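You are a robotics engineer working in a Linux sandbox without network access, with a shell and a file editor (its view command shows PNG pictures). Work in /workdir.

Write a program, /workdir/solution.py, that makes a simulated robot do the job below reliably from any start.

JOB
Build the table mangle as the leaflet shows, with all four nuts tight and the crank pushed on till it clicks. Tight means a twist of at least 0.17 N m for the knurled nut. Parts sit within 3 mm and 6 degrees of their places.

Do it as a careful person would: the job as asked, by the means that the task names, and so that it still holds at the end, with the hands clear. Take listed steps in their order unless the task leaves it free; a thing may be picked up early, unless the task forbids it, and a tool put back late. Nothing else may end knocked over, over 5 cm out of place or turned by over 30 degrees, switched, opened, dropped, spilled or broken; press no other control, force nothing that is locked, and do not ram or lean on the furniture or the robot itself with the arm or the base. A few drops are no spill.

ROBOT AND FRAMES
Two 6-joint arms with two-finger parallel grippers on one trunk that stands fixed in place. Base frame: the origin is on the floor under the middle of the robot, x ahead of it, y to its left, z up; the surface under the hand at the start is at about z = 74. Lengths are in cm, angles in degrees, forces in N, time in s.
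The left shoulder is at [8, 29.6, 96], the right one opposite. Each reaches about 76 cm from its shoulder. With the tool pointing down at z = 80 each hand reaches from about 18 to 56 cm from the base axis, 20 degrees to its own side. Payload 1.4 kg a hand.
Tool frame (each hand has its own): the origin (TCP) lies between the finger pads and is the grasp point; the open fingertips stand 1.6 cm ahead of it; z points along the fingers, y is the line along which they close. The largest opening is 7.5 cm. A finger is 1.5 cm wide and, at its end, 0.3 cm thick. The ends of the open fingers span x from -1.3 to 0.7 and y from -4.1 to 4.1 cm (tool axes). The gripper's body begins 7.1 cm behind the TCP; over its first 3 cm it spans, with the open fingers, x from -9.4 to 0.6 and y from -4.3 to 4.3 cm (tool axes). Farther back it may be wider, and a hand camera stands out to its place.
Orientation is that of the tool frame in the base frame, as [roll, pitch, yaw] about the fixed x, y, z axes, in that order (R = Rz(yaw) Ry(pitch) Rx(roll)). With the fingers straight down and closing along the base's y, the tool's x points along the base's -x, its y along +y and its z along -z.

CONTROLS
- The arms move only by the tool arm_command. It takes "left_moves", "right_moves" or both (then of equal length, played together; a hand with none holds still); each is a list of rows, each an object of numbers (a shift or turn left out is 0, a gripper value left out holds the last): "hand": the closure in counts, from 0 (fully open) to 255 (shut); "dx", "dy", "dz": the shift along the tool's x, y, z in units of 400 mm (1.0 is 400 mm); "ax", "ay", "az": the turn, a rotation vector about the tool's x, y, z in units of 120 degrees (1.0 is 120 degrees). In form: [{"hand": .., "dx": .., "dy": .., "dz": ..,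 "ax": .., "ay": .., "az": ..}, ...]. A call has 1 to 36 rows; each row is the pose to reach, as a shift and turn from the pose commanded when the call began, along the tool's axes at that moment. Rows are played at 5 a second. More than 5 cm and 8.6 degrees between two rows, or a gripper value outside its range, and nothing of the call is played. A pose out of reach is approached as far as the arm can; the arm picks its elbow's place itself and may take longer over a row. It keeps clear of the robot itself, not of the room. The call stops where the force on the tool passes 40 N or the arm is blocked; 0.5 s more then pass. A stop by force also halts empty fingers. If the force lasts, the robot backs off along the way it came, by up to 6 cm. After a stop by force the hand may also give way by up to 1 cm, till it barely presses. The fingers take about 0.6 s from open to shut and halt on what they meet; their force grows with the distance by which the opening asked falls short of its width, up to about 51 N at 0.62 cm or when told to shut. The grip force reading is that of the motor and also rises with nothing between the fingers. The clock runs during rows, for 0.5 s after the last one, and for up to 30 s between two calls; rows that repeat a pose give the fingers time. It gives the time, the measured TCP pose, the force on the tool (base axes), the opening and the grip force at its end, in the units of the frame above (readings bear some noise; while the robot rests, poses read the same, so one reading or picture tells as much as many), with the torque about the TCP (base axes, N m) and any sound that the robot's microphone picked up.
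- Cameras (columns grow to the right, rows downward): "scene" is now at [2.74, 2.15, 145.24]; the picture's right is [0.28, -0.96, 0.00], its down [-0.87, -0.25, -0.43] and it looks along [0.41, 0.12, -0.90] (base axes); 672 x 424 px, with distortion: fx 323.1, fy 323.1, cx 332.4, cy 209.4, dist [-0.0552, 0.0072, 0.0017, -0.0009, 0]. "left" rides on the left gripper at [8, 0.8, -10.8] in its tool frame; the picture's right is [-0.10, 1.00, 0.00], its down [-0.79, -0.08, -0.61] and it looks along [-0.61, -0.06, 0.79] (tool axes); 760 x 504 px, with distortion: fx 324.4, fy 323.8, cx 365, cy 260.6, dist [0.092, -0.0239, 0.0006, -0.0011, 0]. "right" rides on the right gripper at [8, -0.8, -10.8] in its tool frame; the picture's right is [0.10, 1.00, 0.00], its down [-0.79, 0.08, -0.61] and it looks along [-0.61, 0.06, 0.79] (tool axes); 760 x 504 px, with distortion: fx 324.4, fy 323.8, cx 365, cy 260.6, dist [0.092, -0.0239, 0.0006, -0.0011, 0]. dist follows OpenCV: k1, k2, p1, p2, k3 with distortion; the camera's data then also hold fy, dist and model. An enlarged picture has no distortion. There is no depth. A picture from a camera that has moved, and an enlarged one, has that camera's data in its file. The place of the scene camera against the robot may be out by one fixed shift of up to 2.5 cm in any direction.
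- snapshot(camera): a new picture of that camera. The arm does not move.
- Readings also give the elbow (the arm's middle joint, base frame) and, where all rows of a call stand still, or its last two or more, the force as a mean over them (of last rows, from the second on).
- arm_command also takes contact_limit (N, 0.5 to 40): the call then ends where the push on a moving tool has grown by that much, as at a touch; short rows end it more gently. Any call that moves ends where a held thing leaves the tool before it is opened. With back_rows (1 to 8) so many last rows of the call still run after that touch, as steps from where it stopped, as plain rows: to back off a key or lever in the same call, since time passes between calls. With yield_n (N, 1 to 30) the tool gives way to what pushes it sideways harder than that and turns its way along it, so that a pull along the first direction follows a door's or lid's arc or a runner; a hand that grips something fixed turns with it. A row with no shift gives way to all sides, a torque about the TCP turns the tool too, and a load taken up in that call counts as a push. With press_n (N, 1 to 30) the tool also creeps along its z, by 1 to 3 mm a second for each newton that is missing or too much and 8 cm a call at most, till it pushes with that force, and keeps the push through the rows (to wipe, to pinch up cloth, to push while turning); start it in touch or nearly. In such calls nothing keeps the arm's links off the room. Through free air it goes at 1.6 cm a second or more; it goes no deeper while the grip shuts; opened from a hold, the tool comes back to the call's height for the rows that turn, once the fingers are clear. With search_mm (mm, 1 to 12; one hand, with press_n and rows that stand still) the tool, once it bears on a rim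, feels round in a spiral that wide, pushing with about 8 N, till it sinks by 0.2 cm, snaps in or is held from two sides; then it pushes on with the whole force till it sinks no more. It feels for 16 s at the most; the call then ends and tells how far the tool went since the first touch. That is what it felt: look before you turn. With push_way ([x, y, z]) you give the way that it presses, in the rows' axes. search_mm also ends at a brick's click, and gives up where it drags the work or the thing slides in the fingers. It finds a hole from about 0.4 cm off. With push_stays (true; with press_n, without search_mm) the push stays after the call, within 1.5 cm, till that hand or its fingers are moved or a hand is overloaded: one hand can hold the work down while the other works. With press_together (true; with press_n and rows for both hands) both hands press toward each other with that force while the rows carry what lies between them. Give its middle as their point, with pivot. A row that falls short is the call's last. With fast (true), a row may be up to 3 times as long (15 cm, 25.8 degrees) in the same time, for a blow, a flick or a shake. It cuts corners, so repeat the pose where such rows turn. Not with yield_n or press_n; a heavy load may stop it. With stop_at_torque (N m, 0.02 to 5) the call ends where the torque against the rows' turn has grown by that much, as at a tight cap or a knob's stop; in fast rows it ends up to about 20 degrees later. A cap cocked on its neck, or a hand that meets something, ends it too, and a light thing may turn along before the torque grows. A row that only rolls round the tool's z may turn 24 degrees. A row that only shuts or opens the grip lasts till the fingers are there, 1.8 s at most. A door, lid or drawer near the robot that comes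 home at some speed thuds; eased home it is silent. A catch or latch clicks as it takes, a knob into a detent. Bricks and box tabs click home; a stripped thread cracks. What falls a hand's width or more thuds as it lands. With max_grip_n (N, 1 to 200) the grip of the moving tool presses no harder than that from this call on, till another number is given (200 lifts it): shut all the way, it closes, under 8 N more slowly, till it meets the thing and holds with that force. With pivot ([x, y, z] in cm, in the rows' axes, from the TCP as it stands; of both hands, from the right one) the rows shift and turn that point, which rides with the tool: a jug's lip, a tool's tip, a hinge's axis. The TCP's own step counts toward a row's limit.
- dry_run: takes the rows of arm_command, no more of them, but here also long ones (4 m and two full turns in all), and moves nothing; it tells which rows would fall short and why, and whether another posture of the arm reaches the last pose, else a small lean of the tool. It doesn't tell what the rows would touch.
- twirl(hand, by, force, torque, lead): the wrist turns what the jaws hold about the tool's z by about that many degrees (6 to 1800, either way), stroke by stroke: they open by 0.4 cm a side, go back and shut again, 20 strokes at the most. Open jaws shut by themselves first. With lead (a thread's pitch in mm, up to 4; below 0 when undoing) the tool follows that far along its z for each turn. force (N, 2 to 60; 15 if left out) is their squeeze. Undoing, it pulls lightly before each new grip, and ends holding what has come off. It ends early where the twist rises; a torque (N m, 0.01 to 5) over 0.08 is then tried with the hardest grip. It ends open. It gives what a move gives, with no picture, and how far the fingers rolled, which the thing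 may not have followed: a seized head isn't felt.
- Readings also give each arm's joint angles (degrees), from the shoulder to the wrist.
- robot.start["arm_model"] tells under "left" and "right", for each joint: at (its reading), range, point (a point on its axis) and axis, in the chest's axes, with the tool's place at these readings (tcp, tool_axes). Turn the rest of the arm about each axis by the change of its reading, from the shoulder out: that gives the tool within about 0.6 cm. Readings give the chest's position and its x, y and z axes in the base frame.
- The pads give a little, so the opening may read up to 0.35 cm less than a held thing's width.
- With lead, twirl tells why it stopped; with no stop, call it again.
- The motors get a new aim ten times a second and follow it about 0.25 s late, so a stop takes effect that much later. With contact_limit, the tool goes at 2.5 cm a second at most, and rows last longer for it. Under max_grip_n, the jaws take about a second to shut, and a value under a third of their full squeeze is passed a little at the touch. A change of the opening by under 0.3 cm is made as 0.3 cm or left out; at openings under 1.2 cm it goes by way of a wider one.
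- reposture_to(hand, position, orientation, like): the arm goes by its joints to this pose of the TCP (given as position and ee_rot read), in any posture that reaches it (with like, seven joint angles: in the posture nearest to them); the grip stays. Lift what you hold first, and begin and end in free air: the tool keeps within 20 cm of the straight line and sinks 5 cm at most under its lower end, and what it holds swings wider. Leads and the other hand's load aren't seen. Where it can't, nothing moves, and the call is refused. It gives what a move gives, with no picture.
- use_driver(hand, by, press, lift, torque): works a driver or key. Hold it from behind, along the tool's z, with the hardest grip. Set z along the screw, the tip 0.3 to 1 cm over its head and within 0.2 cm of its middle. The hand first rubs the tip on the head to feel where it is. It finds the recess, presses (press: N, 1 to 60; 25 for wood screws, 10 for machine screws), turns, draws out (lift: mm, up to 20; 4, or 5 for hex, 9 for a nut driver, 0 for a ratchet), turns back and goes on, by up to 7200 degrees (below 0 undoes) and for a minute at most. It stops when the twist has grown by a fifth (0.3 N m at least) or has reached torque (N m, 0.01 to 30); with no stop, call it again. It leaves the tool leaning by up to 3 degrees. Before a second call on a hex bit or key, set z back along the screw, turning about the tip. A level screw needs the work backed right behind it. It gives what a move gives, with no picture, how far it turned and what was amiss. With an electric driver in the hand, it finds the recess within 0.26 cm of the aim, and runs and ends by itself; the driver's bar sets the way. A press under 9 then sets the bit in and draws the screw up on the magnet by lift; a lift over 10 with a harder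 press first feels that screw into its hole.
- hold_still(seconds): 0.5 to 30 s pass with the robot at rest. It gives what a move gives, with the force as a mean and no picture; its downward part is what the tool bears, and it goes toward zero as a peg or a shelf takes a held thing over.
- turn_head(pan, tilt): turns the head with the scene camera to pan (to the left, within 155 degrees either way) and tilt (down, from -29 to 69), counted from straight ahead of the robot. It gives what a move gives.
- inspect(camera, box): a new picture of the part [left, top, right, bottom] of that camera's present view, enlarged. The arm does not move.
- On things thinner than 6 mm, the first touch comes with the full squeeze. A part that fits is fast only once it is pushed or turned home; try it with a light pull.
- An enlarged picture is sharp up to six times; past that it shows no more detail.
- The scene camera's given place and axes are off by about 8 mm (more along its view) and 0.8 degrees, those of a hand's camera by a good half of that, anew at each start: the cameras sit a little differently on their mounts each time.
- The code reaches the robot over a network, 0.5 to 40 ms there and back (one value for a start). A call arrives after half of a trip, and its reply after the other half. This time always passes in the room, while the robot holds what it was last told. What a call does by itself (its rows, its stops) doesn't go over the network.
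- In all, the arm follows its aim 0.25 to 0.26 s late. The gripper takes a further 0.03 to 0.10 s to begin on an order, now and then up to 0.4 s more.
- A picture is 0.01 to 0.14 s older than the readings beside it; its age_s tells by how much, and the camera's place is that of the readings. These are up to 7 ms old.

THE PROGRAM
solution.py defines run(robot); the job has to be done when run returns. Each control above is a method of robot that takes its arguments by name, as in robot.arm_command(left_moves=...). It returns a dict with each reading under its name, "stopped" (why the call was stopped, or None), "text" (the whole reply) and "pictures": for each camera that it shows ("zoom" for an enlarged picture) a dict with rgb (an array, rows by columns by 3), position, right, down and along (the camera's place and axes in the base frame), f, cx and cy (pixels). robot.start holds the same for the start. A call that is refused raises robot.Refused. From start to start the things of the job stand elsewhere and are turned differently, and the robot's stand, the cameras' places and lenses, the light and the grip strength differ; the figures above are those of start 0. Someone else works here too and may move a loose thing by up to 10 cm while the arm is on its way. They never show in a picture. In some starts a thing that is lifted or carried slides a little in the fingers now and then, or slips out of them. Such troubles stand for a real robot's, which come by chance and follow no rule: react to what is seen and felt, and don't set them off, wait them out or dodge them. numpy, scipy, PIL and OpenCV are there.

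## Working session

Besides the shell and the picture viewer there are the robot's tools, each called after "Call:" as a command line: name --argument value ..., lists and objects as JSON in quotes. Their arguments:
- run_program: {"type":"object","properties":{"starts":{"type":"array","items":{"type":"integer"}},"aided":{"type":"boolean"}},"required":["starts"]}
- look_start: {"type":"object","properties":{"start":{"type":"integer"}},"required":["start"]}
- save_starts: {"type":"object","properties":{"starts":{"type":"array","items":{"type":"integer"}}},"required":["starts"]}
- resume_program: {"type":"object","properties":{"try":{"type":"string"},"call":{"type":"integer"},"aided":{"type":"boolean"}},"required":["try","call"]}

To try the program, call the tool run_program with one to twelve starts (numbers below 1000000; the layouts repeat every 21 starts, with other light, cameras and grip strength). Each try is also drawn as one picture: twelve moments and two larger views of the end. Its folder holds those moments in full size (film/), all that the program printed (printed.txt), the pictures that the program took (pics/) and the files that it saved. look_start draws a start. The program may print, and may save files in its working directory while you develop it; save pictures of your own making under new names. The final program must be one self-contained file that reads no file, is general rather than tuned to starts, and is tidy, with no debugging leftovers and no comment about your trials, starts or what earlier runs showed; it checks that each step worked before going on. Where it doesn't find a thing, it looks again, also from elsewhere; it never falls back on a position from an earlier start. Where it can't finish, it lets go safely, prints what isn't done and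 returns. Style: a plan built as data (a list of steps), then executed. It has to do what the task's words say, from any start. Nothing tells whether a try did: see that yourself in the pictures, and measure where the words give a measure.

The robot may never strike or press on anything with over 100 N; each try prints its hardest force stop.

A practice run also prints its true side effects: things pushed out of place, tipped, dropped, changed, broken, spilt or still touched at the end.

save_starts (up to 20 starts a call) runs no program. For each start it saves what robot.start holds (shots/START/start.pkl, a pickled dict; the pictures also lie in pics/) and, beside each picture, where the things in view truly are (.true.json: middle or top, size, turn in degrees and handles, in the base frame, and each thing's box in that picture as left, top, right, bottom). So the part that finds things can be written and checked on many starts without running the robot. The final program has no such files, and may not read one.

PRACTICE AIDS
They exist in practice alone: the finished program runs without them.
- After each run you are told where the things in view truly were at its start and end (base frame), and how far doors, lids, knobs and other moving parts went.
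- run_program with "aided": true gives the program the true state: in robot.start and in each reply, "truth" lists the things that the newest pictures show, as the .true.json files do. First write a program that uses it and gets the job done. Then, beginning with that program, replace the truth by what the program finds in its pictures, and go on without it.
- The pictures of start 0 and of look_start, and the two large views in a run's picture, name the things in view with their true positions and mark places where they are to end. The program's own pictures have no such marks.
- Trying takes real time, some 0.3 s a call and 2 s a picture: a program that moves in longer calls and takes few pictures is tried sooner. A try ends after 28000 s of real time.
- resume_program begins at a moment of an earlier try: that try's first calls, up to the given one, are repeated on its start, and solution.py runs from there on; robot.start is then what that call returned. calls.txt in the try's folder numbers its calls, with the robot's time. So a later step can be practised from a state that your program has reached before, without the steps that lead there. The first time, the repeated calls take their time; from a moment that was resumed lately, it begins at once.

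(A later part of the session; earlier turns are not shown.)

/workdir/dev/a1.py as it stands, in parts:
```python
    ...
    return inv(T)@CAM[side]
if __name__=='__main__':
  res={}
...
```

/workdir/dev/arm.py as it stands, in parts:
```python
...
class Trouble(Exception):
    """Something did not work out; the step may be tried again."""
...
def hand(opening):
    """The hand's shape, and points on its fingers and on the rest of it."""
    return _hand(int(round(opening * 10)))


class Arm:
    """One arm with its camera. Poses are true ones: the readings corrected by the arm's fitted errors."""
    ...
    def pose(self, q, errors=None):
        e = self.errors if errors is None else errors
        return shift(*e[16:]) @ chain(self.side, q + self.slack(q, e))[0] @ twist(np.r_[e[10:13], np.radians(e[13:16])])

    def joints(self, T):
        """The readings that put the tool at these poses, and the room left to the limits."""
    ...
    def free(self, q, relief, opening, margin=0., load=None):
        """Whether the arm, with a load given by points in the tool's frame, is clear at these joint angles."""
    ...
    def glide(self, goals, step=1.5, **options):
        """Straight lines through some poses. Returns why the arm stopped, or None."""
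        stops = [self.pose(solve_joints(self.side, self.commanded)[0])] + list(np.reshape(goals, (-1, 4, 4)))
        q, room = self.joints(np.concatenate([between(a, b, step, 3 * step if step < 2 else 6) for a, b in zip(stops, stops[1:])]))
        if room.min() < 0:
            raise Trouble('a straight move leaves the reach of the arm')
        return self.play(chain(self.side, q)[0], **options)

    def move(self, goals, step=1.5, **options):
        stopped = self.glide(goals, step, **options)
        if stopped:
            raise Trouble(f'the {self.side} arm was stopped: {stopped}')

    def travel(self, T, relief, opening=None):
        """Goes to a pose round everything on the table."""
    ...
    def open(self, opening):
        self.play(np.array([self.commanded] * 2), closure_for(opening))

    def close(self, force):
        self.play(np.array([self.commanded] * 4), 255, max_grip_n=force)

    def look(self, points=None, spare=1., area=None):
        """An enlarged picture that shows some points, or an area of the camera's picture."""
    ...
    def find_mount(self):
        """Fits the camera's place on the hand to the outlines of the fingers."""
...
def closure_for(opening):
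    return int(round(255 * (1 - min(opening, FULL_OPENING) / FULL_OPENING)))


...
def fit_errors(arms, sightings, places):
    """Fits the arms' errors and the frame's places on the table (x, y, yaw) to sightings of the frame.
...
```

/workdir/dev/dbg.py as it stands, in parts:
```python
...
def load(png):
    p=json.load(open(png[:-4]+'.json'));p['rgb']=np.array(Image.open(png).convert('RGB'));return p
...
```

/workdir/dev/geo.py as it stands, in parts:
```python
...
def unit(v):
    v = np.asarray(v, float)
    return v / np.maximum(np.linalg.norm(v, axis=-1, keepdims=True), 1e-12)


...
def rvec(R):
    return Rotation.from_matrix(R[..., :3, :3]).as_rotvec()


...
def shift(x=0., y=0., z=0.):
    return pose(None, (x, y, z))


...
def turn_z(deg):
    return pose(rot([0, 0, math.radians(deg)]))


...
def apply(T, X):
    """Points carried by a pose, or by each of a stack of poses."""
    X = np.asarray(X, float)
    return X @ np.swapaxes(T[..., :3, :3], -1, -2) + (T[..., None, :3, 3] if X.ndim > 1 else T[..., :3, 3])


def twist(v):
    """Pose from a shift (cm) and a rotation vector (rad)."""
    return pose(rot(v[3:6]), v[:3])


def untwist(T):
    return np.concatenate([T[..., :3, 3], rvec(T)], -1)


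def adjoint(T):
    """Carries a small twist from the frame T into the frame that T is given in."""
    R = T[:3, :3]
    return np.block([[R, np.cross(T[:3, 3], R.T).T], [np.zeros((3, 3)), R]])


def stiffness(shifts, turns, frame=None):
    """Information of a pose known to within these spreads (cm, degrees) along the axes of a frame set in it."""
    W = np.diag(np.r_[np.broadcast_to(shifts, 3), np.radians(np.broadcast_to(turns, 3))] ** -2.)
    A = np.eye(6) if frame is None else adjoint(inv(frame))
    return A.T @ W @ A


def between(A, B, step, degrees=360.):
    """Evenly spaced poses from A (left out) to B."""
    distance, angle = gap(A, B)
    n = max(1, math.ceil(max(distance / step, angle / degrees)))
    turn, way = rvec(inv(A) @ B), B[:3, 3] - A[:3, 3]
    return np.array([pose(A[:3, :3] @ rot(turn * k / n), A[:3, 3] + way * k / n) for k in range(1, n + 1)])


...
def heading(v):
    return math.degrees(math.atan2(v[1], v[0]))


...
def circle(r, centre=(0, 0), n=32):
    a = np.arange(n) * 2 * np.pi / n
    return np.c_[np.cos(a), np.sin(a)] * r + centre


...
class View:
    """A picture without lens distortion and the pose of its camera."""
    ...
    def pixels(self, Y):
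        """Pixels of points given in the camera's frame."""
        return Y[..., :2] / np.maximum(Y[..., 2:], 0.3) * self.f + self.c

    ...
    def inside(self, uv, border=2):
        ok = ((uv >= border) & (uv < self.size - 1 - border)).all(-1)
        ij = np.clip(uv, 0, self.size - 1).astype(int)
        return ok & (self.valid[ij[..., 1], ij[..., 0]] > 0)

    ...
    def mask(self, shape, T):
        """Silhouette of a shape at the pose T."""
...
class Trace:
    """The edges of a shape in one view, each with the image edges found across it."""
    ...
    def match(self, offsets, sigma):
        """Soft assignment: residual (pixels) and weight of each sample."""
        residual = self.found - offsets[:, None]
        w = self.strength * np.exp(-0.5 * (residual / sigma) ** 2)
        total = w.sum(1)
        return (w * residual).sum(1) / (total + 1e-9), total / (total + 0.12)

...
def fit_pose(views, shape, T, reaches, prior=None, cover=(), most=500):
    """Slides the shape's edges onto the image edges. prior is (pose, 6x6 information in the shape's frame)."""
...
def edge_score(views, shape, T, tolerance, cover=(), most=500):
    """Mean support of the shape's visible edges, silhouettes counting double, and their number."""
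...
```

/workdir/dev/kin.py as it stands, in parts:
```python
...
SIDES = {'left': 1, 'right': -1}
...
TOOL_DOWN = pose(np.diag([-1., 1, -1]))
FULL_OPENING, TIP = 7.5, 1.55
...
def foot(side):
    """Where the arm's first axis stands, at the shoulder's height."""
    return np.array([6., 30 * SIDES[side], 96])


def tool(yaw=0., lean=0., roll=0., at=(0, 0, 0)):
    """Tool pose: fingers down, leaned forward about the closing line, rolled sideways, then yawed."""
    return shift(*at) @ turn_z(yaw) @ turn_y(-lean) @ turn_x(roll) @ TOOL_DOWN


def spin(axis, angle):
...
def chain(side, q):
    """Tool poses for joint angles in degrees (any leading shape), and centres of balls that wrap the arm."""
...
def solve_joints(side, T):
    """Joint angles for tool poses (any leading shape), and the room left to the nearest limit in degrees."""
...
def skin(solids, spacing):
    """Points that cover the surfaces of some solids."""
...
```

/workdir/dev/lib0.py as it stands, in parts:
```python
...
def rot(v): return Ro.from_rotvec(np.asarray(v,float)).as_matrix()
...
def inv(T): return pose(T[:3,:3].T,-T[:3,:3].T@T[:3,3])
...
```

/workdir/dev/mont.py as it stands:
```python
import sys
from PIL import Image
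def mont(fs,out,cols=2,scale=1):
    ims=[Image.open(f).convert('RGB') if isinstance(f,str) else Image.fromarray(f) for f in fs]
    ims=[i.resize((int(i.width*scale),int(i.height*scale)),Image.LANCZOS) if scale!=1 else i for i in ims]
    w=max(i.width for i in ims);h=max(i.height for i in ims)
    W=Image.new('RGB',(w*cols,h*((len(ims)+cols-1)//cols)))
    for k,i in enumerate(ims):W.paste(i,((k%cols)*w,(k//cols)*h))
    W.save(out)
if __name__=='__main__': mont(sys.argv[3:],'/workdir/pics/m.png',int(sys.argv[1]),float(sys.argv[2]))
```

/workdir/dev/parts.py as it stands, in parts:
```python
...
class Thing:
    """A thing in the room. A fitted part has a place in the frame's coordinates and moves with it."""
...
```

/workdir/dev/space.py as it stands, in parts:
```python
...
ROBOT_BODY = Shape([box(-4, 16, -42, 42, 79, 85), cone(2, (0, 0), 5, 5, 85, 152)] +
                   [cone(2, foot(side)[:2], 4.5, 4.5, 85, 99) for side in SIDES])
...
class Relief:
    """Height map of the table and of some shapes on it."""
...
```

```bash
cd /workdir/dev; cat > shop.py <<'E'
from arm import *

# ---------------------------------------------------------------- looking and handling

def level(T):
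    """x, y and yaw of a pose."""
    return np.array([T[0, 3], T[1, 3], heading(T[:, 0])])


def on_table(place):
    return shift(place[0], place[1], TABLE) @ turn_z(place[2])


def raised(T, height):
    return shift(z=height) @ T


def best_fit(views, shape, starts, hold, tolerance, cover=(), keep=6, fine=0.06):
    """Fits a shape from the most promising starting poses. Returns the score, the pose and its information."""
    if len(starts) > keep:
        starts = sorted(starts, key=lambda T: -edge_score(views, shape, T, tolerance, cover, 120)[0])[:keep]
    reaches = np.geomspace(3 * tolerance, 2.5 * fine, 4)
    fits = [fit_pose(views, shape, T, reaches, (T, hold), cover, 300)[0] for T in starts]
    k = int(np.argmax([edge_score(views, shape, T, fine, cover)[0] for T in fits])) if len(fits) > 1 else 0
    T, information = fit_pose(views, shape, fits[k], (2.5 * fine, 1.7 * fine), (starts[k], hold), cover, 900)
    return edge_score(views, shape, T, fine, cover)[0], T, information


class Shop:
    """The robot and what it knows about the table."""

    def __init__(self, robot):
        self.robot = robot
        self.left, self.right = self.arms = Arm(robot, 'left'), Arm(robot, 'right')
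        self.left.other, self.right.other = self.right, self.left
        self.things, self.frame, self.sightings, self.frame_places = [], None, [], []
        self.rng = np.random.default_rng(1)

    def of_kind(self, kind):
        return [t for t in self.things if t.kind is kind]

    def relief(self, *without):
        out = list(without) + [arm.held for arm in self.arms]
        return Relief([(ROBOT_BODY, np.eye(4))] + [(t.shape, t.T) for t in self.things if t not in out])

    def cover(self, thing):
        """The things that may hide parts of a thing."""
        return [(t.shape, t.T, 0.05) for t in self.things
                if t is not thing and np.linalg.norm(t.centre - thing.centre) < t.shape.radius + thing.shape.radius + 12]

    def set_frame(self, T):
        self.frame.T = T
        for thing in self.things:
            if thing.place is not None:
                thing.T = T @ thing.place

    def park(self, arm):
        s = SIDES[arm.side]
        arm.travel(tool(100 * s, 8, 0, foot(arm.side) + apply(turn_z(100 * s), (21, 0, 5))), self.relief())

    def viewpoints(self, arm, points, near, far, n=3000):
        """Reachable tool poses from which the camera sees most of some points, with their joint angles."""
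        u, middle = self.rng.uniform, points.mean(0)
        outward = heading(middle - foot(arm.side))
        R = (spin(2, np.radians(outward + u(-115, 115, n))) @ spin(1, np.radians(u(-42, 20, n))) @
             spin(0, np.radians(u(-25, 25, n))) @ TOOL_DOWN[:3, :3])
        aim = apply(arm.mount, unit(np.c_[u(-0.3, 0.3, n), u(-0.5, -0.1, n), np.ones(n)]) * u(near, far, (n, 1)))
        T = np.tile(np.eye(4), (n, 1, 1))
        T[:, :3, :3], T[:, :3, 3] = R, middle - (R @ aim[..., None])[..., 0]
        q, room = arm.joints(T)
        T, q = T[room > 5], q[room > 5]
        camera = View(arm.camera, arm.mount)
        hidden = camera.mask(hand(arm.opening)[0], np.eye(4))
        uv = camera.pixels(apply(inv(T @ arm.mount), points))
        ij = np.clip(uv, 0, camera.size - 1).astype(int)
        seen = (camera.inside(uv, 15) & (hidden[ij[..., 1], ij[..., 0]] == 0)).mean(1)
        ok = seen > 0.8 * seen.max(initial=0)
        ok[ok] = arm.free(q[ok], self.relief(), FULL_OPENING, 3.)
        return T[ok], q[ok]

    def sight_frame(self, arm, spread):
        """Finds the frame in a picture although the camera may point some degrees wrong, and notes the sighting."""
        frame = self.frame
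        view = arm.look(apply(frame.T, frame.shape.corners), 1 + spread / 2)
        eye = shift(*view.T[:3, 3])
        grid = np.arange(-spread, spread + 0.1, 1.5)
        starts = [eye @ pose(rot(view.T[:3, :3] @ np.radians([a, b, 0]))) @ inv(eye) @ frame.T for a in grid for b in grid]
        score, T, information = best_fit([view], frame.shape, starts, stiffness(1.5, 3), 0.45, self.cover(frame))
        trace('sight', arm.side, score, gap(T, frame.T), view=view, items=[(frame.shape, T)])  #DEV
        if score > 0.35:
            A = adjoint(inv(T) @ view.tool)
            self.sightings.append((arm, view.q, inv(T) @ view.tool, A.T @ information @ A, len(self.frame_places) - 1))
            self.frame_places = list(fit_errors(self.arms, self.sightings, self.frame_places))
            self.set_frame(on_table(self.frame_places[-1]))
        return score > 0.35

    def calibrate(self, arm, count, far):
        """Looks at the frame from poses spread over the arm's reach."""
        T, q = self.viewpoints(arm, apply(self.frame.T, self.frame.kind.skin[::25]), 22, far)
        known = [s[1] for s in self.sightings if s[0] is arm]
        chosen = []
        while len(chosen) < count + 4 and len(T):
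            apart = np.linalg.norm((q[:, None] - np.array(known + [arm.q] + list(q[chosen]))) * (2, 1, 1, 1, 1.5, 0.7), axis=2)
            chosen.append(int(np.argmax(apart.min(1))))
        done = 0
        while chosen and done < count:
            k = min(chosen[:count - done], key=lambda k: np.abs(q[k] - arm.q).max())
            chosen.remove(k)
            arm.travel(T[k], self.relief())
            done += self.sight_frame(arm, 7.5 if len(known) + done < 2 else 3)
        if done < count / 2:
            raise Trouble(f'the {arm.side} camera does not find the frame')

    def check_frame(self, views, spread=0.4):
        """Brings the frame's pose up to date from some views."""
        frame = self.frame
        hold = stiffness((spread, spread, 0.25), (0.4, 0.4, 3 * spread))
        starts = [frame.T @ shift(a, b) for a in np.arange(-1, 2) * spread for b in np.arange(-1, 2) * spread]
        score, T, _ = best_fit(views, frame.shape, starts, hold, max(0.15, spread / 2), self.cover(frame), 3, 0.04)
        trace('frame', score, untwist(inv(frame.T) @ T) * UNITS, view=views[0], items=[(frame.shape, T)])  #DEV
        if score > 0.25:
            self.set_frame(T)
        return score

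    def check_loose(self, thing, views, spread):
        """Brings the pose of a thing that lies on the table up to date."""
        steps = np.arange(-2, 3) * spread / 2
        starts = [shift(a, b) @ thing.T for a in steps for b in steps]
        upright = pose(thing.T[:3, :3].T, thing.shape.centre)
        hold = stiffness((spread, spread, 0.2), (1.5, 1.5, 10), upright)
        score, T, _ = best_fit(views, thing.shape, starts, hold, max(0.1, spread / 3), self.cover(thing), 4, 0.04)
        trace('loose', thing.kind.name, score, T[:3, 3] - thing.T[:3, 3], gap(T, thing.T)[1], view=views[0], items=[(thing.shape, T)])  #DEV
        thing.T = T
        return score

    def grip_costs(self, arm, kind, poses):
        """Cost of every turn and grip of a kind for passing through some poses of the part; infinite out of reach."""
        T = np.asarray(poses)[:, None, None] @ (kind.turns[:, None] @ kind.grips)
        room = arm.joints(T)[1].min(0)
        lean, roll = np.degrees(np.arccos(np.clip(-T[0, ..., 2, 2], -1, 1))), np.abs(T[0, ..., 2, 1])
        cost = (lean / 25) ** 2 + 6 * roll + 0.25 * np.maximum(0, 12 - room)
        return np.where((room > 2.5) & (lean < 100), cost, np.inf)

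    def clear_grip(self, arm, tools, relief, opening, margin=0.):
        return arm.free(arm.joints(np.asarray(tools))[0], relief, opening, margin).all()

    @staticmethod
    def approach(T, heights=(0, 1.5, 3.5, 6)):
        """Tool poses above a grip, in the plane of the pads."""
        up = unit((0, 0, 1) - T[2, 1] * T[:3, 1])
        return np.array([shift(*up * h) @ T for h in heights])

    def take(self, arm, thing, grip, width):
        """Grips a thing after looking at it again, and lifts it a little."""
        kind = thing.kind
        opening = min(FULL_OPENING, width + kind.spare)
        arm.travel(self.approach(thing.T @ grip)[-1], self.relief(), FULL_OPENING)
        for spread, height in ((0.8, 3.), (0.2, 0.)):
            view = arm.look(apply(thing.T, thing.shape.corners), 0.6 + spread)
            before = thing.T
            self.check_loose(thing, [view], spread)
            arm.move(self.approach(thing.T @ grip, [height]), 1., closure=closure_for(opening))
        arm.close(kind.force)
        trace('gripped', kind.name, arm['width'], arm['finger_force'], untwist(inv(thing.T @ grip) @ arm.T) * UNITS)  #DEV
        if abs(arm['width'] + 0.15 - width) > 0.45:
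            raise Trouble(f'the fingers did not close on the {kind.name}')
        arm.held, arm.in_hand = thing, inv(grip) @ shift(*inv(grip)[:3, :3].T @ ((inv(arm.T) @ thing.T)[:3, 3] - inv(grip)[:3, 3]) * (1, 0, 1))
        arm.move(raised(arm.T, 3), 1.)
E
cat > build.py <<'E'
import re,sys
MODS='geo kin parts space arm see shop job'.split()
def build(tail=None,final=False):
    imports=[];body=[]
    import os
    for m in [m for m in MODS if os.path.exists(f'/workdir/dev/{m}.py')]+([] if final else ['devtools'])+([tail] if tail else []):
        for l in open(f'/workdir/dev/{m}.py').read().rstrip().split('\n')+['','']:
            if re.match(r'from (%s|devtools) import \*'%'|'.join(MODS),l): continue
            if re.match(r'(import|from) \w',l):
                if l not in imports: imports.append(l)
                continue
            if final and l.rstrip().endswith('#DEV'): continue
            body.append(l)
    imports.sort(key=lambda l:(l.split()[1].split('.')[0] in('cv2','numpy','scipy'),l.startswith('from'),l))
    doc=open('/workdir/dev/doc.txt').read() if final else ''
    s=doc+'\n'.join(imports)+'\n\n'+'\n'.join(body).rstrip()+'\n'
    s=re.sub(r'\n{4,}','\n\n\n',s)
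    compile(s,'solution.py','exec');open('/workdir/solution.py','w').write(s);print(len(s.split('\n')),'lines')
if __name__=='__main__': build(None if sys.argv[1]=='final' else sys.argv[1],sys.argv[1]=='final')
E
cat > devtools.py <<'E'
from shop import *
import pickle,time,os,traceback,io,json
np.set_printoptions(precision=2,suppress=True,linewidth=200)
UNITS=np.array([1,1,1,57.3,57.3,57.3])
DEV=dict(log=None,n=0,calls=0,t0=time.time(),robot=None)
def overlay(view,items):
    img=view.rgb.copy()
    for sh,T in items:
        t=Trace(view,sh,T,.1,(),700)
        for u,c in zip(t.uv,t.contour): cv2.circle(img,tuple(int(a) for a in np.round(u*16)),10,(0,255,0) if c else (0,255,255),-1,cv2.LINE_AA,4)
    return img
def trace(*a,view=None,items=()):
    if DEV['log'] is None: DEV['log']=open('log.txt','w');os.makedirs('dbg',exist_ok=True)
    def f(x):
        if isinstance(x,(float,np.floating)): return '%.2f'%x
        if isinstance(x,tuple): return '('+' '.join(map(f,x))+')'
        if isinstance(x,np.ndarray) and x.ndim==1: return '['+' '.join('%.2f'%v for v in x)+']'
        return str(x)
    s='c%d %s'%(DEV['calls'],' '.join(map(f,a)))
    if view is not None:
        DEV['n']+=1;s+=' #%d'%DEV['n'];cv2.imwrite('dbg/%03d.jpg'%DEV['n'],overlay(view,items)[...,::-1],[1,85])
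        pickle.dump(dict(call=getattr(view,'call',None),T=view.T,f=view.f,c=view.c,tool=getattr(view,'tool',None),width=getattr(view,'width',None),items=[T for _,T in items],text=s),open('dbg/%03d.pkl'%DEV['n'],'wb'))
    print(s,file=DEV['log'],flush=True)
class Counted:
    def __init__(s,r): s._r=r;s.start=r.start;s.Refused=r.Refused;s.truth={}
    def __getattr__(s,name):
        f=getattr(s._r,name)
        def g(**k):
            r=f(**k);DEV['calls']+=1;s.last=r
            if r.get('truth'): s.truth=r['truth']
            if r.get('stopped') or name in('twirl',) or any(w in r.get('text','') for w in('sound','click','thud','crack','heard')): trace('REPLY',name,{a:b for a,b in k.items() if 'moves' not in a},' | '.join(l for l in r['text'].split('\n') if not l.startswith(('left_','right_','chest','head','truth')))[:600])
            return r
        return g
_look=Arm.look
def _look2(self,*a,**k):
    v=_look(self,*a,**k);v.call=DEV['calls'];v.width=self.opening;return v
Arm.look=_look2
NAMES={'mangle frame':FRAME,'coil spring':SPRING,'wide peg board':PEG_BOARD,**{k.name:k for k in PARTS}}
def from_truth(t):
    k=NAMES[t['name']];c=np.array(t['centre'])
    R=turn_z(t['yaw']-90) if 'roller' in k.name else turn_z(t['yaw'])
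    return Thing(k,shift(*c)@R@shift(*-k.shape.centre))
class _P(pickle.Pickler):
    def persistent_id(s,o):
        if isinstance(o,Kind): return ('kind',o.name)
        if isinstance(o,Counted): return ('robot',0)
        if isinstance(o,Shape):
            for k in PARTS+[PEG_BOARD,CRADLE]:
                if k.shape is o: return ('shape',k.name)
        if isinstance(o,type) and o.__module__==Shop.__module__: return ('class',o.__name__)
        if isinstance(o,dict) and 'pictures' in o and 'text' in o: return ('reply',0)
def save_state(shop,tag):
    with open('state_%s.pkl'%tag,'wb') as f:
        _P(f).dump((DEV['calls'],shop))
    trace('STATE',tag,'t=%.0f'%shop.left.reply['t'],'real=%.0f'%(time.time()-DEV['t0']))
def load_state(path,robot):
    class U(pickle.Unpickler):
        def persistent_load(s,p):
            K={k.name:k for k in PARTS+[PEG_BOARD,CRADLE]}
            return {'kind':lambda:K[p[1]],'shape':lambda:K[p[1]].shape,'robot':lambda:robot,'class':lambda:globals()[p[1]],'reply':lambda:robot.start}[p[0]]()
    DEV['calls'],shop=U(open(path,'rb')).load();return shop
def pick_grip(shop,arm,thing,poses=None,mask=None):
    k=thing.kind;C=shop.grip_costs(arm,k,[thing.T,raised(thing.T,6)]+list(poses or []))+k.costs;R=shop.relief(thing);R2=shop.relief()
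    if mask is not None: C=np.where(mask,C,np.inf)
    for i in np.argsort(C,axis=None):
        s,g=np.unravel_index(i,C.shape)
        if not np.isfinite(C[s,g]): break
        G=k.turns[s]@k.grips[g];A=shop.approach(thing.T@G)
        if shop.clear_grip(arm,A,R2 if k is FRAME else R,min(7.5,k.widths[g]+k.spare)) and shop.clear_grip(arm,A[-1:],R2,7.5,.3): return G,k.widths[g],C[s,g]
E
cat > e1.py <<'E'
from devtools import *
def run(robot):
    robot=Counted(robot);shop=Shop(robot);L,R=shop.arms
    try:
        for t in robot.start['truth']:
            trace(t)
            if t['name'] in NAMES: shop.things.append(from_truth(t))
        shop.frame=F=shop.of_kind(FRAME)[0];shop.frame_places=[level(F.T)]
        shop.park(R);L.find_mount();shop.calibrate(L,9,45);trace(L.errors,shop.frame_places)
        save_state(shop,'cal')
        for goal in (shift(-5,0)@F.T@turn_z(20),):
            G,w,c=pick_grip(shop,L,F,[goal]);trace('grip',G[:3,3],G[:3,2],w,c)
            L.travel(shop.approach(F.T@G)[-1],shop.relief(),7.5)
            shop.check_frame([L.look(apply(F.T,F.shape.corners))])
            L.move(shop.approach(F.T@G,[3]),1.,closure=closure_for(w+1.2));shop.check_frame([L.look(apply(F.T,F.shape.corners))])
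            L.move(F.T@G,1.);L.close(200);trace('closed',L['width'],L['wrist_force'],L['torque'])
            F0=F.T
            for U in between(F0,goal,2,7):
                trace(L.glide(U@G,.5),L['width'],L['wrist_force'],L['torque'],untwist(inv(L.commanded)@L.measured)*UNITS)
                shop.set_frame(U);shop.check_frame([L.look(apply(F.T,F.shape.corners))],1.)
            T=L.T
            for h in (.5,1,2,0):
                trace('lift',h,L.glide(raised(T,h),.3),L['width'],L['wrist_force'],L['torque'],untwist(inv(L.commanded)@L.measured)*UNITS)
                v=L.look(apply(F.T,F.shape.corners));s,U,_=best_fit([v],F.shape,[F.T,raised(F.T,h)],stiffness(1,4),.4);trace(s,untwist(inv(F.T)@U)*UNITS,view=v,items=[(F.shape,U)])
            L.open(w+1.2);L.move(raised(L.T,6));shop.check_frame([L.look(apply(F.T,F.shape.corners))],1.)
        # crank pictures
        shop.park(L);robot.turn_head(pan=40,tilt=45);robot.snapshot(camera='scene');trace(robot.truth)
    except Exception: trace(traceback.format_exc())
E
python3 build.py e1
```

```text
1284 lines
```

Call:
run_program --starts '[0]' --aided true

```text
start 0: the program ran to its end; ended at 91 s after 46 calls; force stops 0; side effects: none; picture: runs/011_start0/film.png
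truly, at the start (base frame, cm): mangle frame middle [53.8, 19.4, 84.7], turned 178.0 degrees; drip pan middle [40.2, 64.6, 75.0], turned 13.0 degrees; drive roller middle [45.3, 40.9, 77.4], turned 93.0 degrees; top roller middle [43.4, 49.5, 77.4], turned -87.0 degrees; wooden bearing middle [59.6, -6.9, 75.1], turned 80.0 degrees; brass bearing middle [46.0, -14.9, 76.1], turned -130.0 degrees; coil spring middle [47.6, 5.2, 75.3], turned -57.0 degrees; feed board middle [39.5, -12.0, 74.6], turned -90.0 degrees; wooden bearing middle [33.0, 30.3, 75.1], turned -175.0 degrees; brass bearing middle [45.7, -7.4, 76.1], turned -3.0 degrees; coil spring middle [24.3, -24.9, 76.2], turned -39.0 degrees; feed board middle [53.5, -12.0, 74.6], turned -90.0 degrees; top rail middle [24.8, 21.6, 75.9], turned 92.0 degrees; knurled nut middle [41.0, 6.1, 74.8], turned 132.0 degrees; knurled nut middle [34.9, -10.6, 75.1], turned 97.0 degrees; knurled nut middle [42.9, -24.3, 75.0], turned 77.0 degrees
truly, at the end (base frame, cm): mangle frame middle [53.5, 17.9, 84.7], turned -174.0 degrees; drip pan middle [40.2, 64.6, 75.0], turned 13.0 degrees; drive roller middle [45.3, 40.9, 77.4], turned 93.0 degrees; top roller middle [43.4, 49.5, 77.4], turned -87.0 degrees; wooden bearing middle [59.6, -6.9, 75.1], turned 80.0 degrees; brass bearing middle [46.0, -14.9, 76.1], turned -130.0 degrees; coil spring middle [47.6, 5.2, 75.3], turned -57.0 degrees; feed board middle [39.5, -12.0, 74.6], turned -90.0 degrees; wooden bearing middle [33.0, 30.3, 75.1], turned -175.0 degrees; brass bearing middle [45.7, -7.4, 76.1], turned -3.0 degrees; coil spring middle [24.3, -24.9, 76.2], turned -39.0 degrees; feed board middle [53.5, -12.0, 74.6], turned -90.0 degrees; top rail middle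 [24.8, 21.6, 75.9], turned 92.0 degrees; knurled nut middle [41.0, 6.1, 74.8], turned 132.0 degrees; knurled nut middle [34.9, -10.6, 75.1], turned 97.0 degrees; knurled nut middle [42.9, -24.3, 75.0], turned 77.0 degrees
```

```bash
cd /workdir; grep -v "^c0 {" runs/011_start0/log.txt | cut -c1-900
```

```text
c7 sight left 0.20 (1.20 2.92) #1
c9 sight left 0.67 (2.14 4.49) #2
c11 sight left 0.67 (1.12 1.94) #3
c13 sight left 0.66 (0.44 2.25) #4
c15 sight left 0.62 (0.94 1.08) #5
c17 sight left 0.67 (0.77 0.63) #6
c19 sight left 0.62 (0.32 0.73) #7
c21 sight left 0.66 (0.20 0.82) #8
c23 sight left 0.68 (0.92 1.17) #9
c25 sight left 0.65 (0.61 0.48) #10
c25 [0.00 0.49 1.28 3.83 0.04 -1.69 0.01 -0.80 -0.52 0.21 -0.04 0.03 0.12 0.02 -0.04 1.60 0.00 -0.00 -0.19] [array([ 52.31,  19.12, 177.54])]
c25 STATE cal t=62 real=74
c25 grip [12.60 2.36 12.03] [-0.00 -0.50 -0.87] 2.00 3.46
c27 frame 0.61 [0.65 -0.11 -0.25 0.12 -0.90 -0.10] #11
c29 frame 0.61 [0.06 -0.07 0.07 -0.04 -0.17 0.09] #12
c31 closed 2.01 [-1.5, 0.3, 1.9] [-0.23, -0.13, -0.05]
c32 None 2.04 [-1.6, 13.1, -0.1] [-0.14, -0.15, -1.0] [0.87 1.07 0.38 -1.67 2.34 5.38]
c33 frame 0.23 [-1.29 -0.13 -0.06 -0.18 0.02 -4.27] #13
c34 None 2.04 [4.5, 11.2, 0.6] [-0.23, 0.19, -1.07] [0.65 2.10 0.21 -4.05 2.64 7.56]
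c35 frame 0.10 [-1.25 1.77 0.05 0.09 0.02 -2.91] #14
c36 None 2.07 [6.0, 13.0, -0.5] [-0.23, 0.42, -1.27] [0.46 3.02 0.06 -6.17 2.49 9.44]
c37 frame 0.08 [-1.22 -0.05 0.05 0.11 0.18 0.53] #15
c38 lift 0.50 None 2.01 [1.4, 1.2, 0.1] [0.31, -0.33, -0.68] [-0.01 0.28 0.44 -0.13 0.90 2.10]
c39 0.05 [-0.06 -0.01 0.94 0.79 -0.70 1.58] #16
c40 lift 1 None 2.01 [-1.5, 2.9, -6.2] [0.51, -0.46, -0.98] [-0.26 0.31 0.76 -0.03 0.60 2.07]
c41 0.05 [-0.04 0.23 1.03 1.86 0.40 1.52] #17
c42 lift 2 None 2.01 [0.2, 3.3, -9.0] [0.24, -0.27, -0.62] [-1.29 0.30 1.14 0.19 -1.75 1.33]
c43 0.05 [-0.11 0.11 2.18 0.45 0.03 0.25] #18
c44 lift 0 None 2.01 [9.4, -8.1, 6.9] [-0.23, 0.9, 0.49] [-0.29 0.41 -0.18 -0.71 -1.05 1.39]
c45 0.04 [-0.35 -0.15 -0.10 0.76 1.89 1.16] #19
c46 Traceback (most recent call last):
  File "solution.py", line 1280, in run
    L.open(w+1.2);L.move(raised(L.T,6));shop.check_frame([L.look(apply(F.T,F.shape.corners))],1.)
                  ~~~~~~^^^^^^^^^^^^^^^
  File "solution.py", line 901, in move
    stopped = self.glide(goals, step, **options)
  File "solution.py", line 897, in glide
    raise Trouble('a straight move leaves the reach of the arm')
<run_path>.Trouble: a straight move leaves the reach of the arm
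```

```bash
cd /workdir/dev; rm -f ../pics/m.png; python3 mont.py 3 0.6 ../runs/011_start0/dbg/{001,004,009,012,015,018}.jpg
```

```text
(no output)
```

View /workdir/pics/m.png

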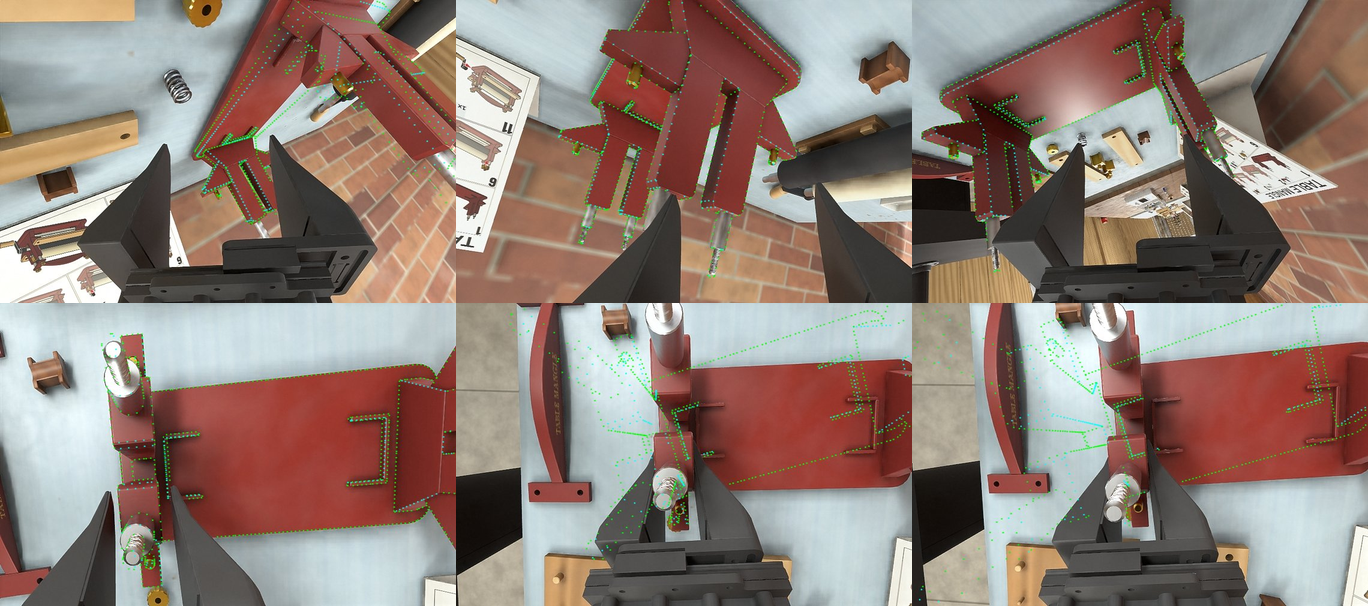

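```bash
cd /workdir/dev
cat >> devtools.py <<'E'
REC=[]
_play=Arm.play
def _play2(self,commands,*a,**k):
    r=_play(self,commands,*a,**k)
    REC.append((DEV['calls'],self.side,np.array(commands[-1]),self.measured,np.array(self['wrist_force']),np.array(self['torque']),self['width'],r))
    return r
Arm.play=_play2
def guarded(f):
    def run(robot):
        robot=Counted(robot)
        try: f(robot)
        except Exception: trace(traceback.format_exc())
        pickle.dump(REC,open('rec.pkl','wb'));trace('END real=%.0f'%(time.time()-DEV['t0']))
    return run
E
cat > e1.py <<'E'
from devtools import *
@guarded
def run(robot):
    shop=load_state('/workdir/runs/011_start0/state_cal.pkl',robot);L,R=shop.arms;F=shop.frame
    goal=shift(-14,0)@F.T
    G,w,c=pick_grip(shop,L,F,[goal]);trace('grip',G[:3,3],G[:3,2],w,c)
    L.travel(shop.approach(F.T@G)[-1],shop.relief(),7.5)
    shop.check_frame([L.look(apply(F.T,F.shape.corners))])
    L.move(shop.approach(F.T@G,[3]),1.,closure=closure_for(w+1.2));shop.check_frame([L.look(apply(F.T,F.shape.corners))])
    L.move(F.T@G,1.);L.close(200);trace('closed',L['width'],L['wrist_force'],L['torque'])
    F0=F.T;H=inv(L.T)@F.T
    for U in between(F0,goal,1.5,7):
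        trace(L.glide(U@G,.5),L['width'],L['wrist_force'],L['torque'],untwist(inv(L.commanded)@L.measured)*UNITS,untwist(inv(F0)@L.T@H)*UNITS)
        if level(L.T@H)[0]<F0[0,3]-7: break
    shop.set_frame(L.T@H);shop.check_frame([L.look(apply(F.T,F.shape.corners))],1.)
    L.glide(L.T);L.open(w+1.2);L.move(raised(L.T,3));shop.check_frame([L.look(apply(F.T,F.shape.corners))],1.)
    L.move(raised(L.T,5))
    shop.park(L);robot.turn_head(pan=40,tilt=45);robot.snapshot(camera='scene');trace([t for t in robot.truth if t['name'] not in NAMES or t['name'] in ('crank','wide peg board')])
E
python3 build.py e1
```

```text
1288 lines
```

Call:
resume_program --try "011_start0" --call 25 --aided true

```text
start 0: the program ran to its end; ended at 99 s after 25 calls; force stops 0; side effects: none; picture: runs/012_start0/film.png
truly, at the start (base frame, cm): mangle frame middle [53.8, 19.4, 84.7], turned 178.0 degrees; drip pan middle [40.2, 64.6, 75.0], turned 13.0 degrees; drive roller middle [45.3, 40.9, 77.4], turned 93.0 degrees; top roller middle [43.4, 49.5, 77.4], turned -87.0 degrees; wooden bearing middle [59.6, -6.9, 75.1], turned 80.0 degrees; brass bearing middle [46.0, -14.9, 76.1], turned -130.0 degrees; coil spring middle [47.6, 5.2, 75.3], turned -57.0 degrees; feed board middle [39.5, -12.0, 74.6], turned -90.0 degrees; wooden bearing middle [33.0, 30.3, 75.1], turned -175.0 degrees; brass bearing middle [45.7, -7.4, 76.1], turned -3.0 degrees; coil spring middle [24.3, -24.9, 76.2], turned -39.0 degrees; feed board middle [53.5, -12.0, 74.6], turned -90.0 degrees; top rail middle [24.8, 21.6, 75.9], turned 92.0 degrees; knurled nut middle [41.0, 6.1, 74.8], turned 132.0 degrees; knurled nut middle [34.9, -10.6, 75.1], turned 97.0 degrees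; knurled nut middle [42.9, -24.3, 75.0], turned 77.0 degrees
truly, at the end (base frame, cm): mangle frame middle [47.8, 16.1, 84.7], turned 167.0 degrees; drip pan middle [40.2, 64.6, 75.0], turned 13.0 degrees; drive roller middle [45.3, 40.9, 77.4], turned 93.0 degrees; top roller middle [43.4, 49.5, 77.4], turned -87.0 degrees; wooden bearing middle [59.6, -6.9, 75.1], turned 80.0 degrees; brass bearing middle [46.0, -14.9, 76.1], turned -130.0 degrees; coil spring middle [47.6, 5.2, 75.3], turned -57.0 degrees; feed board middle [39.5, -12.0, 74.6], turned -90.0 degrees; wooden bearing middle [33.0, 30.3, 75.1], turned -175.0 degrees; brass bearing middle [45.7, -7.4, 76.1], turned -3.0 degrees; feed board middle [53.5, -12.0, 74.6], turned -90.0 degrees; top rail middle [24.8, 21.6, 75.9], turned 92.0 degrees; knurled nut middle [41.0, 6.1, 74.8], turned 132.0 degrees; knurled nut middle [34.9, -10.6, 75.1], turned 97.0 degrees; knurled nut middle [42.9, -24.3, 75.0], turned 77.0 degrees; knurled nut middle [35.9, -14.6, 75.0], turned 75.0 degrees
```

```bash
cd /workdir; cat runs/012_start0/log.txt | cut -c1-900; cd dev; cat > k1.py <<'E'
from dbg import *
from kin import *
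import sys
REC=pickle.load(open(sys.argv[1],'rb'))
def jac(side,q):
    T=chain(side,q)[0];Ts=chain(side,q+np.eye(6)*.01)[0]
    return np.array([np.r_[(U[:3,3]-T[:3,3])/100,rvec(U[:3,:3]@T[:3,:3].T)] for U in Ts]).T/np.radians(.01)
for c,side,C,M,f,t,w,r in REC:
    q=solve_joints(side,M)[0];d=solve_joints(side,C)[0]-q;tau=-jac(side,q).T@np.r_[f,t]
    print(c,np.round(d,1),np.round(tau,2),np.round(tau/np.radians(d)))
E
python3 k1.py ../runs/012_start0/rec.pkl
```

```text
c25 grip [12.60 7.11 7.08] [-0.00 -0.50 -0.87] 1.60 1.99
c27 frame 0.51 [0.60 -0.06 -0.14 0.08 -0.97 -0.04] #1
c29 frame 0.60 [0.07 0.02 0.03 0.03 -0.17 -0.02] #2
c31 closed 1.60 [-1.6, -0.4, 1.0] [-0.18, -0.21, -0.21]
c32 None 1.67 [9.5, -2.0, 3.9] [-0.29, 0.78, 0.54] [-0.18 1.18 -0.00 -2.61 -0.63 -0.12] [-0.19 0.61 0.35 0.48 2.28 -1.51]
c33 None 1.77 [18.9, -0.4, 3.0] [-0.08, 1.48, 1.2] [-0.36 2.49 0.04 -5.39 -0.91 -0.32] [-0.45 1.07 0.83 0.61 4.92 -2.71]
c34 None 1.90 [23.8, 1.2, 0.2] [0.18, 1.37, 1.09] [-0.46 3.55 -0.04 -7.95 -0.93 -0.14] [-0.40 1.55 1.40 0.48 7.16 -4.14]
c35 None 1.94 [26.0, 5.2, -0.3] [-0.21, 1.32, 0.9] [-0.50 4.30 -0.02 -9.68 -0.52 0.49] [0.07 1.91 1.74 -0.04 8.45 -5.53]
c36 None 1.94 [25.6, 4.3, 0.1] [-0.08, 1.26, 0.48] [-0.61 4.62 -0.14 -10.37 -0.36 1.99] [1.08 2.51 1.80 -0.27 8.41 -7.16]
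c37 None 1.97 [27.7, 3.4, 0.6] [0.1, 1.25, 0.41] [-0.81 4.86 -0.24 -11.28 -0.45 3.09] [2.16 3.14 1.86 -0.28 8.79 -8.57]
c38 None 1.94 [27.3, 8.3, -0.1] [-0.05, 1.18, 0.1] [-0.93 5.10 -0.29 -11.67 -0.68 3.89] [3.34 3.57 1.82 -0.09 8.85 -9.45]
c39 None 1.97 [28.2, 2.1, -0.6] [0.14, 1.32, 0.12] [-1.08 5.36 -0.38 -12.83 -0.90 4.41] [4.40 4.08 2.01 0.02 9.74 -10.49]
c40 None 2.01 [28.2, 4.1, 0.6] [0.1, 1.28, 0.11] [-1.18 5.56 -0.43 -13.49 -0.93 5.13] [5.59 4.50 2.07 -0.02 10.07 -11.45]
c41 frame 0.32 [-0.62 -0.30 0.01 0.33 -0.00 1.76] #3
c45 frame 0.27 [0.03 -0.71 0.14 0.26 0.22 -0.04] #4
c50 []
c50 END real=83
26 [ 0.   0.   0.4 -0.4  0.4  0. ] [-0.02 -0.1  -0.04  0.03  0.04  0.02] [ -30. -153.   -6.   -5.    7.   82.]
28 [-0.   0.3 -0.1 -0.1 -0.3 -0.3] [ 0.24  0.36  0.28  0.01 -0.2   0.04] [-966.   80. -206.   -7.   40.   -8.]
30 [ 0.   0.  -0.2  0.2 -0.1 -0.2] [ 0.5  -0.26 -1.23 -1.01 -0.04 -0.21] [1680. -386.  351. -367.   23.   50.]
31 [ 0.   0.1 -0.2  0.1 -0.  -0.3] [-0.64  0.5   0.14  0.    0.07  0.02] [-4386.   216.   -35.     1.  -330.    -3.]
32 [ 0.4  0.2  0.   2.3 -1.6  1.2] [ 1.65  2.24  2.77  0.98 -0.39  0.26] [ 253.  733. 3503.   24.   14.   13.]
33 [ 0.8 -0.1  0.5  4.5 -3.6  2.3] [ 4.66  2.1   3.83  1.56 -1.03  0.39] [  322. -2173.   464.    20.    16.    10.]
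34 [ 1.1 -0.   0.5  6.4 -5.7  3.6] [ 6.05  1.32  4.07  2.09 -1.69  0.68] [  314. -1939.   440.    19.    17.    11.]
35 [ 1.3 -0.3  0.7  7.4 -7.4  4.8] [ 7.58  1.22  3.82  2.07 -1.99  0.82] [ 328. -217.  310.   16.   15.   10.]
36 [ 1.3 -0.4  0.9  7.4 -8.2  6.3] [ 6.8   1.29  3.84  1.96 -2.14  1.17] [ 300. -188.  242.   15.   15.   11.]
37 [ 1.1 -0.3  0.8  7.9 -9.   7.4] [ 6.89  1.54  4.32  2.08 -2.52  1.36] [ 345. -269.  321.   15.   16.   10.]
38 [ 1.3 -0.3  0.8  8.  -9.4  8.4] [ 7.9   0.8   2.83  1.36 -2.79  1.49] [ 354. -163.  200.   10.   17.   10.]
39 [  1.2  -0.1   0.4   8.8 -10.4   9. ] [ 6.37  1.13  4.22  2.1  -2.45  1.63] [  306. -1041.   549.    14.    14.    10.]
40 [  1.2  -0.1   0.4   8.9 -11.2   9.7] [ 6.9   1.21  3.63  1.6  -2.74  1.6 ] [  331. -1321.   551.    10.    14.     9.]
42 [ 0.6  0.1 -0.1 -0.2 -0.9  2. ] [ 2.02  0.42  0.51 -0.47 -0.21  0.13] [ 182.  291. -407.  158.   14.    4.]
43 [ 0.3 -0.1  0.  -0.3 -0.7  0.4] [ 0.46 -0.15 -0.67 -0.47 -0.14  0.01] [   79.   127. -1381.    99.    11.     2.]
44 [ 0.2  0.2 -0.5  0.5 -0.  -0. ] [-0.24 -0.08  0.2   0.24  0.15 -0.03] [  -60.   -28.   -22.    25. -1533.    48.]
46 [ 0.2  0.1 -0.3  0.3 -0.   0.3] [ 0.07 -0.32 -0.2   0.09  0.08 -0.06] [  18. -148.   44.   15. -103.  -12.]
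48 [ 0.1 -0.2  0.4 -0.1 -0.2  0.4] [ 0.05  0.2   0.42  0.18 -0.07  0.01] [  21.  -54.   54. -137.   25.    1.]
```

```bash
cd /workdir/dev
cat > a3.py <<'E'
from dbg import *
from shop import *
import sys
res=pickle.load(open('a1.pkl','rb'));D={}
TR={7:(46.8,14.6,167),28:(46.8,14.6,167),11:(52.1,17.6,-88)}
for (s,side),rows in res.items():
    out=[]
    for q,T,Tt,sc,v,U,cov in rows:
        if sc<.45: continue
        v.cover=[];s2,U2,I=best_fit([v],FRAME.shape,[U@shift(z=-.2)],stiffness(1,3),.12,cov);v._smoothed={}
        A=adjoint(inv(U2)@T);out.append((solve_joints(side,T)[0],inv(U2)@T,A.T@I@A))
    D[s,side]=out,TR[s]
pickle.dump(D,open('a3.pkl','wb'))
E
python3 a3.py; cat > a4.py <<'E'
from dbg import *
from shop import *
D=pickle.load(open('a3.pkl','rb'))
def torques(side,q):
    T,B=chain(side,q);s=SIDES[side];a=np.radians(q)
    base=spin(2,-s*a[...,0]);wr=base@spin(1,a[...,1:4].sum(-1));sh=foot(side)+2*base[...,0]
    P=[sh,sh,B[...,0,:],B[...,1,:],B[...,2,:],B[...,2,:]];A=[base[...,2],base[...,1],base[...,1],base[...,1],-s*wr[...,0],-s*T[...,:3,2]]
    ms=[((P[1]+P[2])/2,1.2,1),((P[2]+P[3])/2,1.,2),((P[3]+P[4])/2,.5,3),(P[4],.4,4),(apply(T,np.array([-4.2,0,-9])),.7,5)]
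    return np.stack([sum(m*(np.cross(c-P[j],[0,0,-1.])*A[j]).sum(-1) for c,m,l in ms if l>=j) for j in range(6)],-1)*.0981
def run(name,use_t,use_b,per_sag,bl):
    keys=list(D);n=6+6+3+6+3
    def f(x):
        g=x[:12];out=[g*.05];E=[]
        for i,k in enumerate(keys):
            e=x[12+i*n:12+i*n+n];rows,F=D[k];q=np.array([r[0] for r in rows]);tau=torques(k[1],q)
            dq=e[:6]+tau*(g[:6]*[0,.1,.1,.5,.5,0])*(1+e[15:21]*per_sag)+bl*g[6:12]*np.tanh(tau/.1)
            T=shift(*e[12:15]*use_b)@chain(k[1],q+dq)[0]@twist(e[6:12]*use_t*[1,1,1,1/57.3,1/57.3,1/57.3])
            r=untwist(inv(on_table(np.array(F)+e[21:24]*[.04,.04,.3])@np.array([r[1] for r in rows]))@T)*[1,1,1,57.3,57.3,57.3]
            E.append(r);r=r/[.08,.08,.08,.15,.15,.15];out+=[(r/(1+(r**2).mean(1,keepdims=True)/4)**.35).ravel(),e/np.r_[[3]*6,[.3]*3,[2]*3,[.3]*3,[1]*6,[1]*3]]
        f.E=np.vstack(E);return np.concatenate(out)
    o=least_squares(f,np.zeros(12+n*len(keys)),max_nfev=25);f(o.x)
    print(name,'cost %.0f'%o.cost,'mad',np.median(abs(f.E),0)*1.48,'sag',o.x[:6]*[0,.1,.1,.5,.5,0],o.x[6:12])
    if '*' in name:
        for i,k in enumerate(keys):print('   ',k,np.round(o.x[12+i*n:12+i*n+21],2).tolist())
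run('off+sag*',0,0,0,0);run('+backlash',0,0,0,1);run('+tool',1,0,0,0);run('+base',0,1,0,0);run('+persag',0,0,.5,0);run('all*',1,1,.5,1)
E
python3 a4.py
```

```text
off+sag* cost 896 mad [0.15  0.119 0.104 0.164 0.239 0.258] sag [0.    0.065 0.192 0.519 0.267 0.   ] [-0. -0. -0.  0. -0. -0.]
    (7, 'left') [-0.84, -1.3, 0.35, -1.69, -1.89, 1.31, 0.0, 0.0, 0.0, 0.0, 0.0, -0.0, 0.0, 0.0, -0.0, -0.0, -0.0, 0.0, 0.0, -0.0, -0.0]
    (7, 'right') [0.31, -0.31, -0.56, -0.59, 1.08, -3.31, -0.0, 0.0, 0.0, 0.0, -0.0, -0.0, -0.0, -0.0, 0.0, 0.0, -0.0, 0.0, -0.0, 0.0, 0.0]
    (11, 'left') [0.5, -0.65, -0.59, -0.39, 0.67, -3.28, -0.0, 0.0, -0.0, -0.0, -0.0, -0.0, -0.0, 0.0, 0.0, 0.0, 0.0, -0.0, -0.0, 0.0, 0.0]
    (11, 'right') [0.18, -0.12, -0.76, 0.61, 1.28, -2.62, 0.0, -0.0, 0.0, -0.0, -0.0, 0.0, 0.0, -0.0, 0.0, 0.0, 0.0, 0.0, 0.0, 0.0, 0.0]
    (28, 'left') [-0.82, -1.27, 0.16, -1.52, -1.86, 1.32, -0.0, 0.0, 0.0, -0.0, 0.0, 0.0, -0.0, -0.0, 0.0, -0.0, 0.0, -0.0, 0.0, 0.0, 0.0]
    (28, 'right') [0.24, -0.3, -0.56, -0.57, 1.1, -3.37, -0.0, -0.0, -0.0, 0.0, 0.0, 0.0, 0.0, 0.0, -0.0, 0.0, 0.0, -0.0, -0.0, 0.0, 0.0]
+backlash cost 882 mad [0.149 0.116 0.105 0.154 0.257 0.261] sag [ 0.     0.063  0.196  0.566 -0.686  0.   ] [-0.     0.113 -0.362 -0.103  0.226  1.229]
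+tool cost 627 mad [0.108 0.116 0.114 0.166 0.117 0.195] sag [ 0.     0.045  0.184  0.406 -0.117  0.   ] [-0.  0. -0. -0. -0.  0.]
+base cost 621 mad [0.088 0.074 0.086 0.159 0.22  0.239] sag [ 0.     0.015  0.304  0.116 -0.477  0.   ] [ 0.  0. -0. -0.  0.  0.]
+persag cost 888 mad [0.142 0.118 0.1   0.148 0.257 0.257] sag [ 0.     0.072  0.163  0.635  0.259 -0.   ] [-0.  0. -0.  0.  0. -0.]
all* cost 448 mad [0.079 0.069 0.09  0.147 0.132 0.172] sag [ 0.     0.007  0.442 -0.112 -1.095  0.   ] [ 0.     0.151 -2.86   0.061  0.206  1.928]
    (7, 'left') [-0.52, 0.05, 0.99, -0.92, -1.96, 0.9, 0.04, -0.0, -0.18, -0.11, -0.23, -0.39, -0.57, 0.45, -0.36, -0.0, 0.05, -0.59, 0.29, 0.46, 0.0]
    (7, 'right') [0.06, 0.48, -0.54, 0.69, 1.1, -2.62, 0.08, -0.14, -0.48, 0.17, -0.41, -0.7, -0.36, 0.44, -0.67, 0.0, -0.08, 0.07, -0.09, -0.71, -0.0]
    (11, 'left') [0.39, 0.15, 1.51, -0.18, 0.7, -2.5, 0.12, 0.09, -0.31, 0.01, -0.25, 0.82, -0.25, -0.1, -0.13, 0.0, -0.15, -0.84, -0.29, 0.13, -0.0]
    (11, 'right') [0.14, 0.57, -1.9, 2.34, 1.34, -2.19, 0.14, -0.12, -0.31, -0.07, -0.3, -0.56, 0.03, 0.28, -0.65, 0.0, 0.17, 0.75, -0.28, -0.99, 0.0]
    (28, 'left') [-0.45, 0.11, 0.58, -0.75, -1.92, 0.93, 0.07, -0.01, -0.19, -0.1, -0.24, -0.37, -0.56, 0.48, -0.36, 0.0, 0.03, -0.43, 0.23, 0.49, -0.0]
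    (28, 'right') [-0.07, 0.45, -0.7, 0.8, 1.13, -2.69, 0.12, -0.15, -0.41, 0.16, -0.34, -0.7, -0.36, 0.47, -0.65, -0.0, -0.04, 0.15, -0.0, -0.46, 0.0]
```

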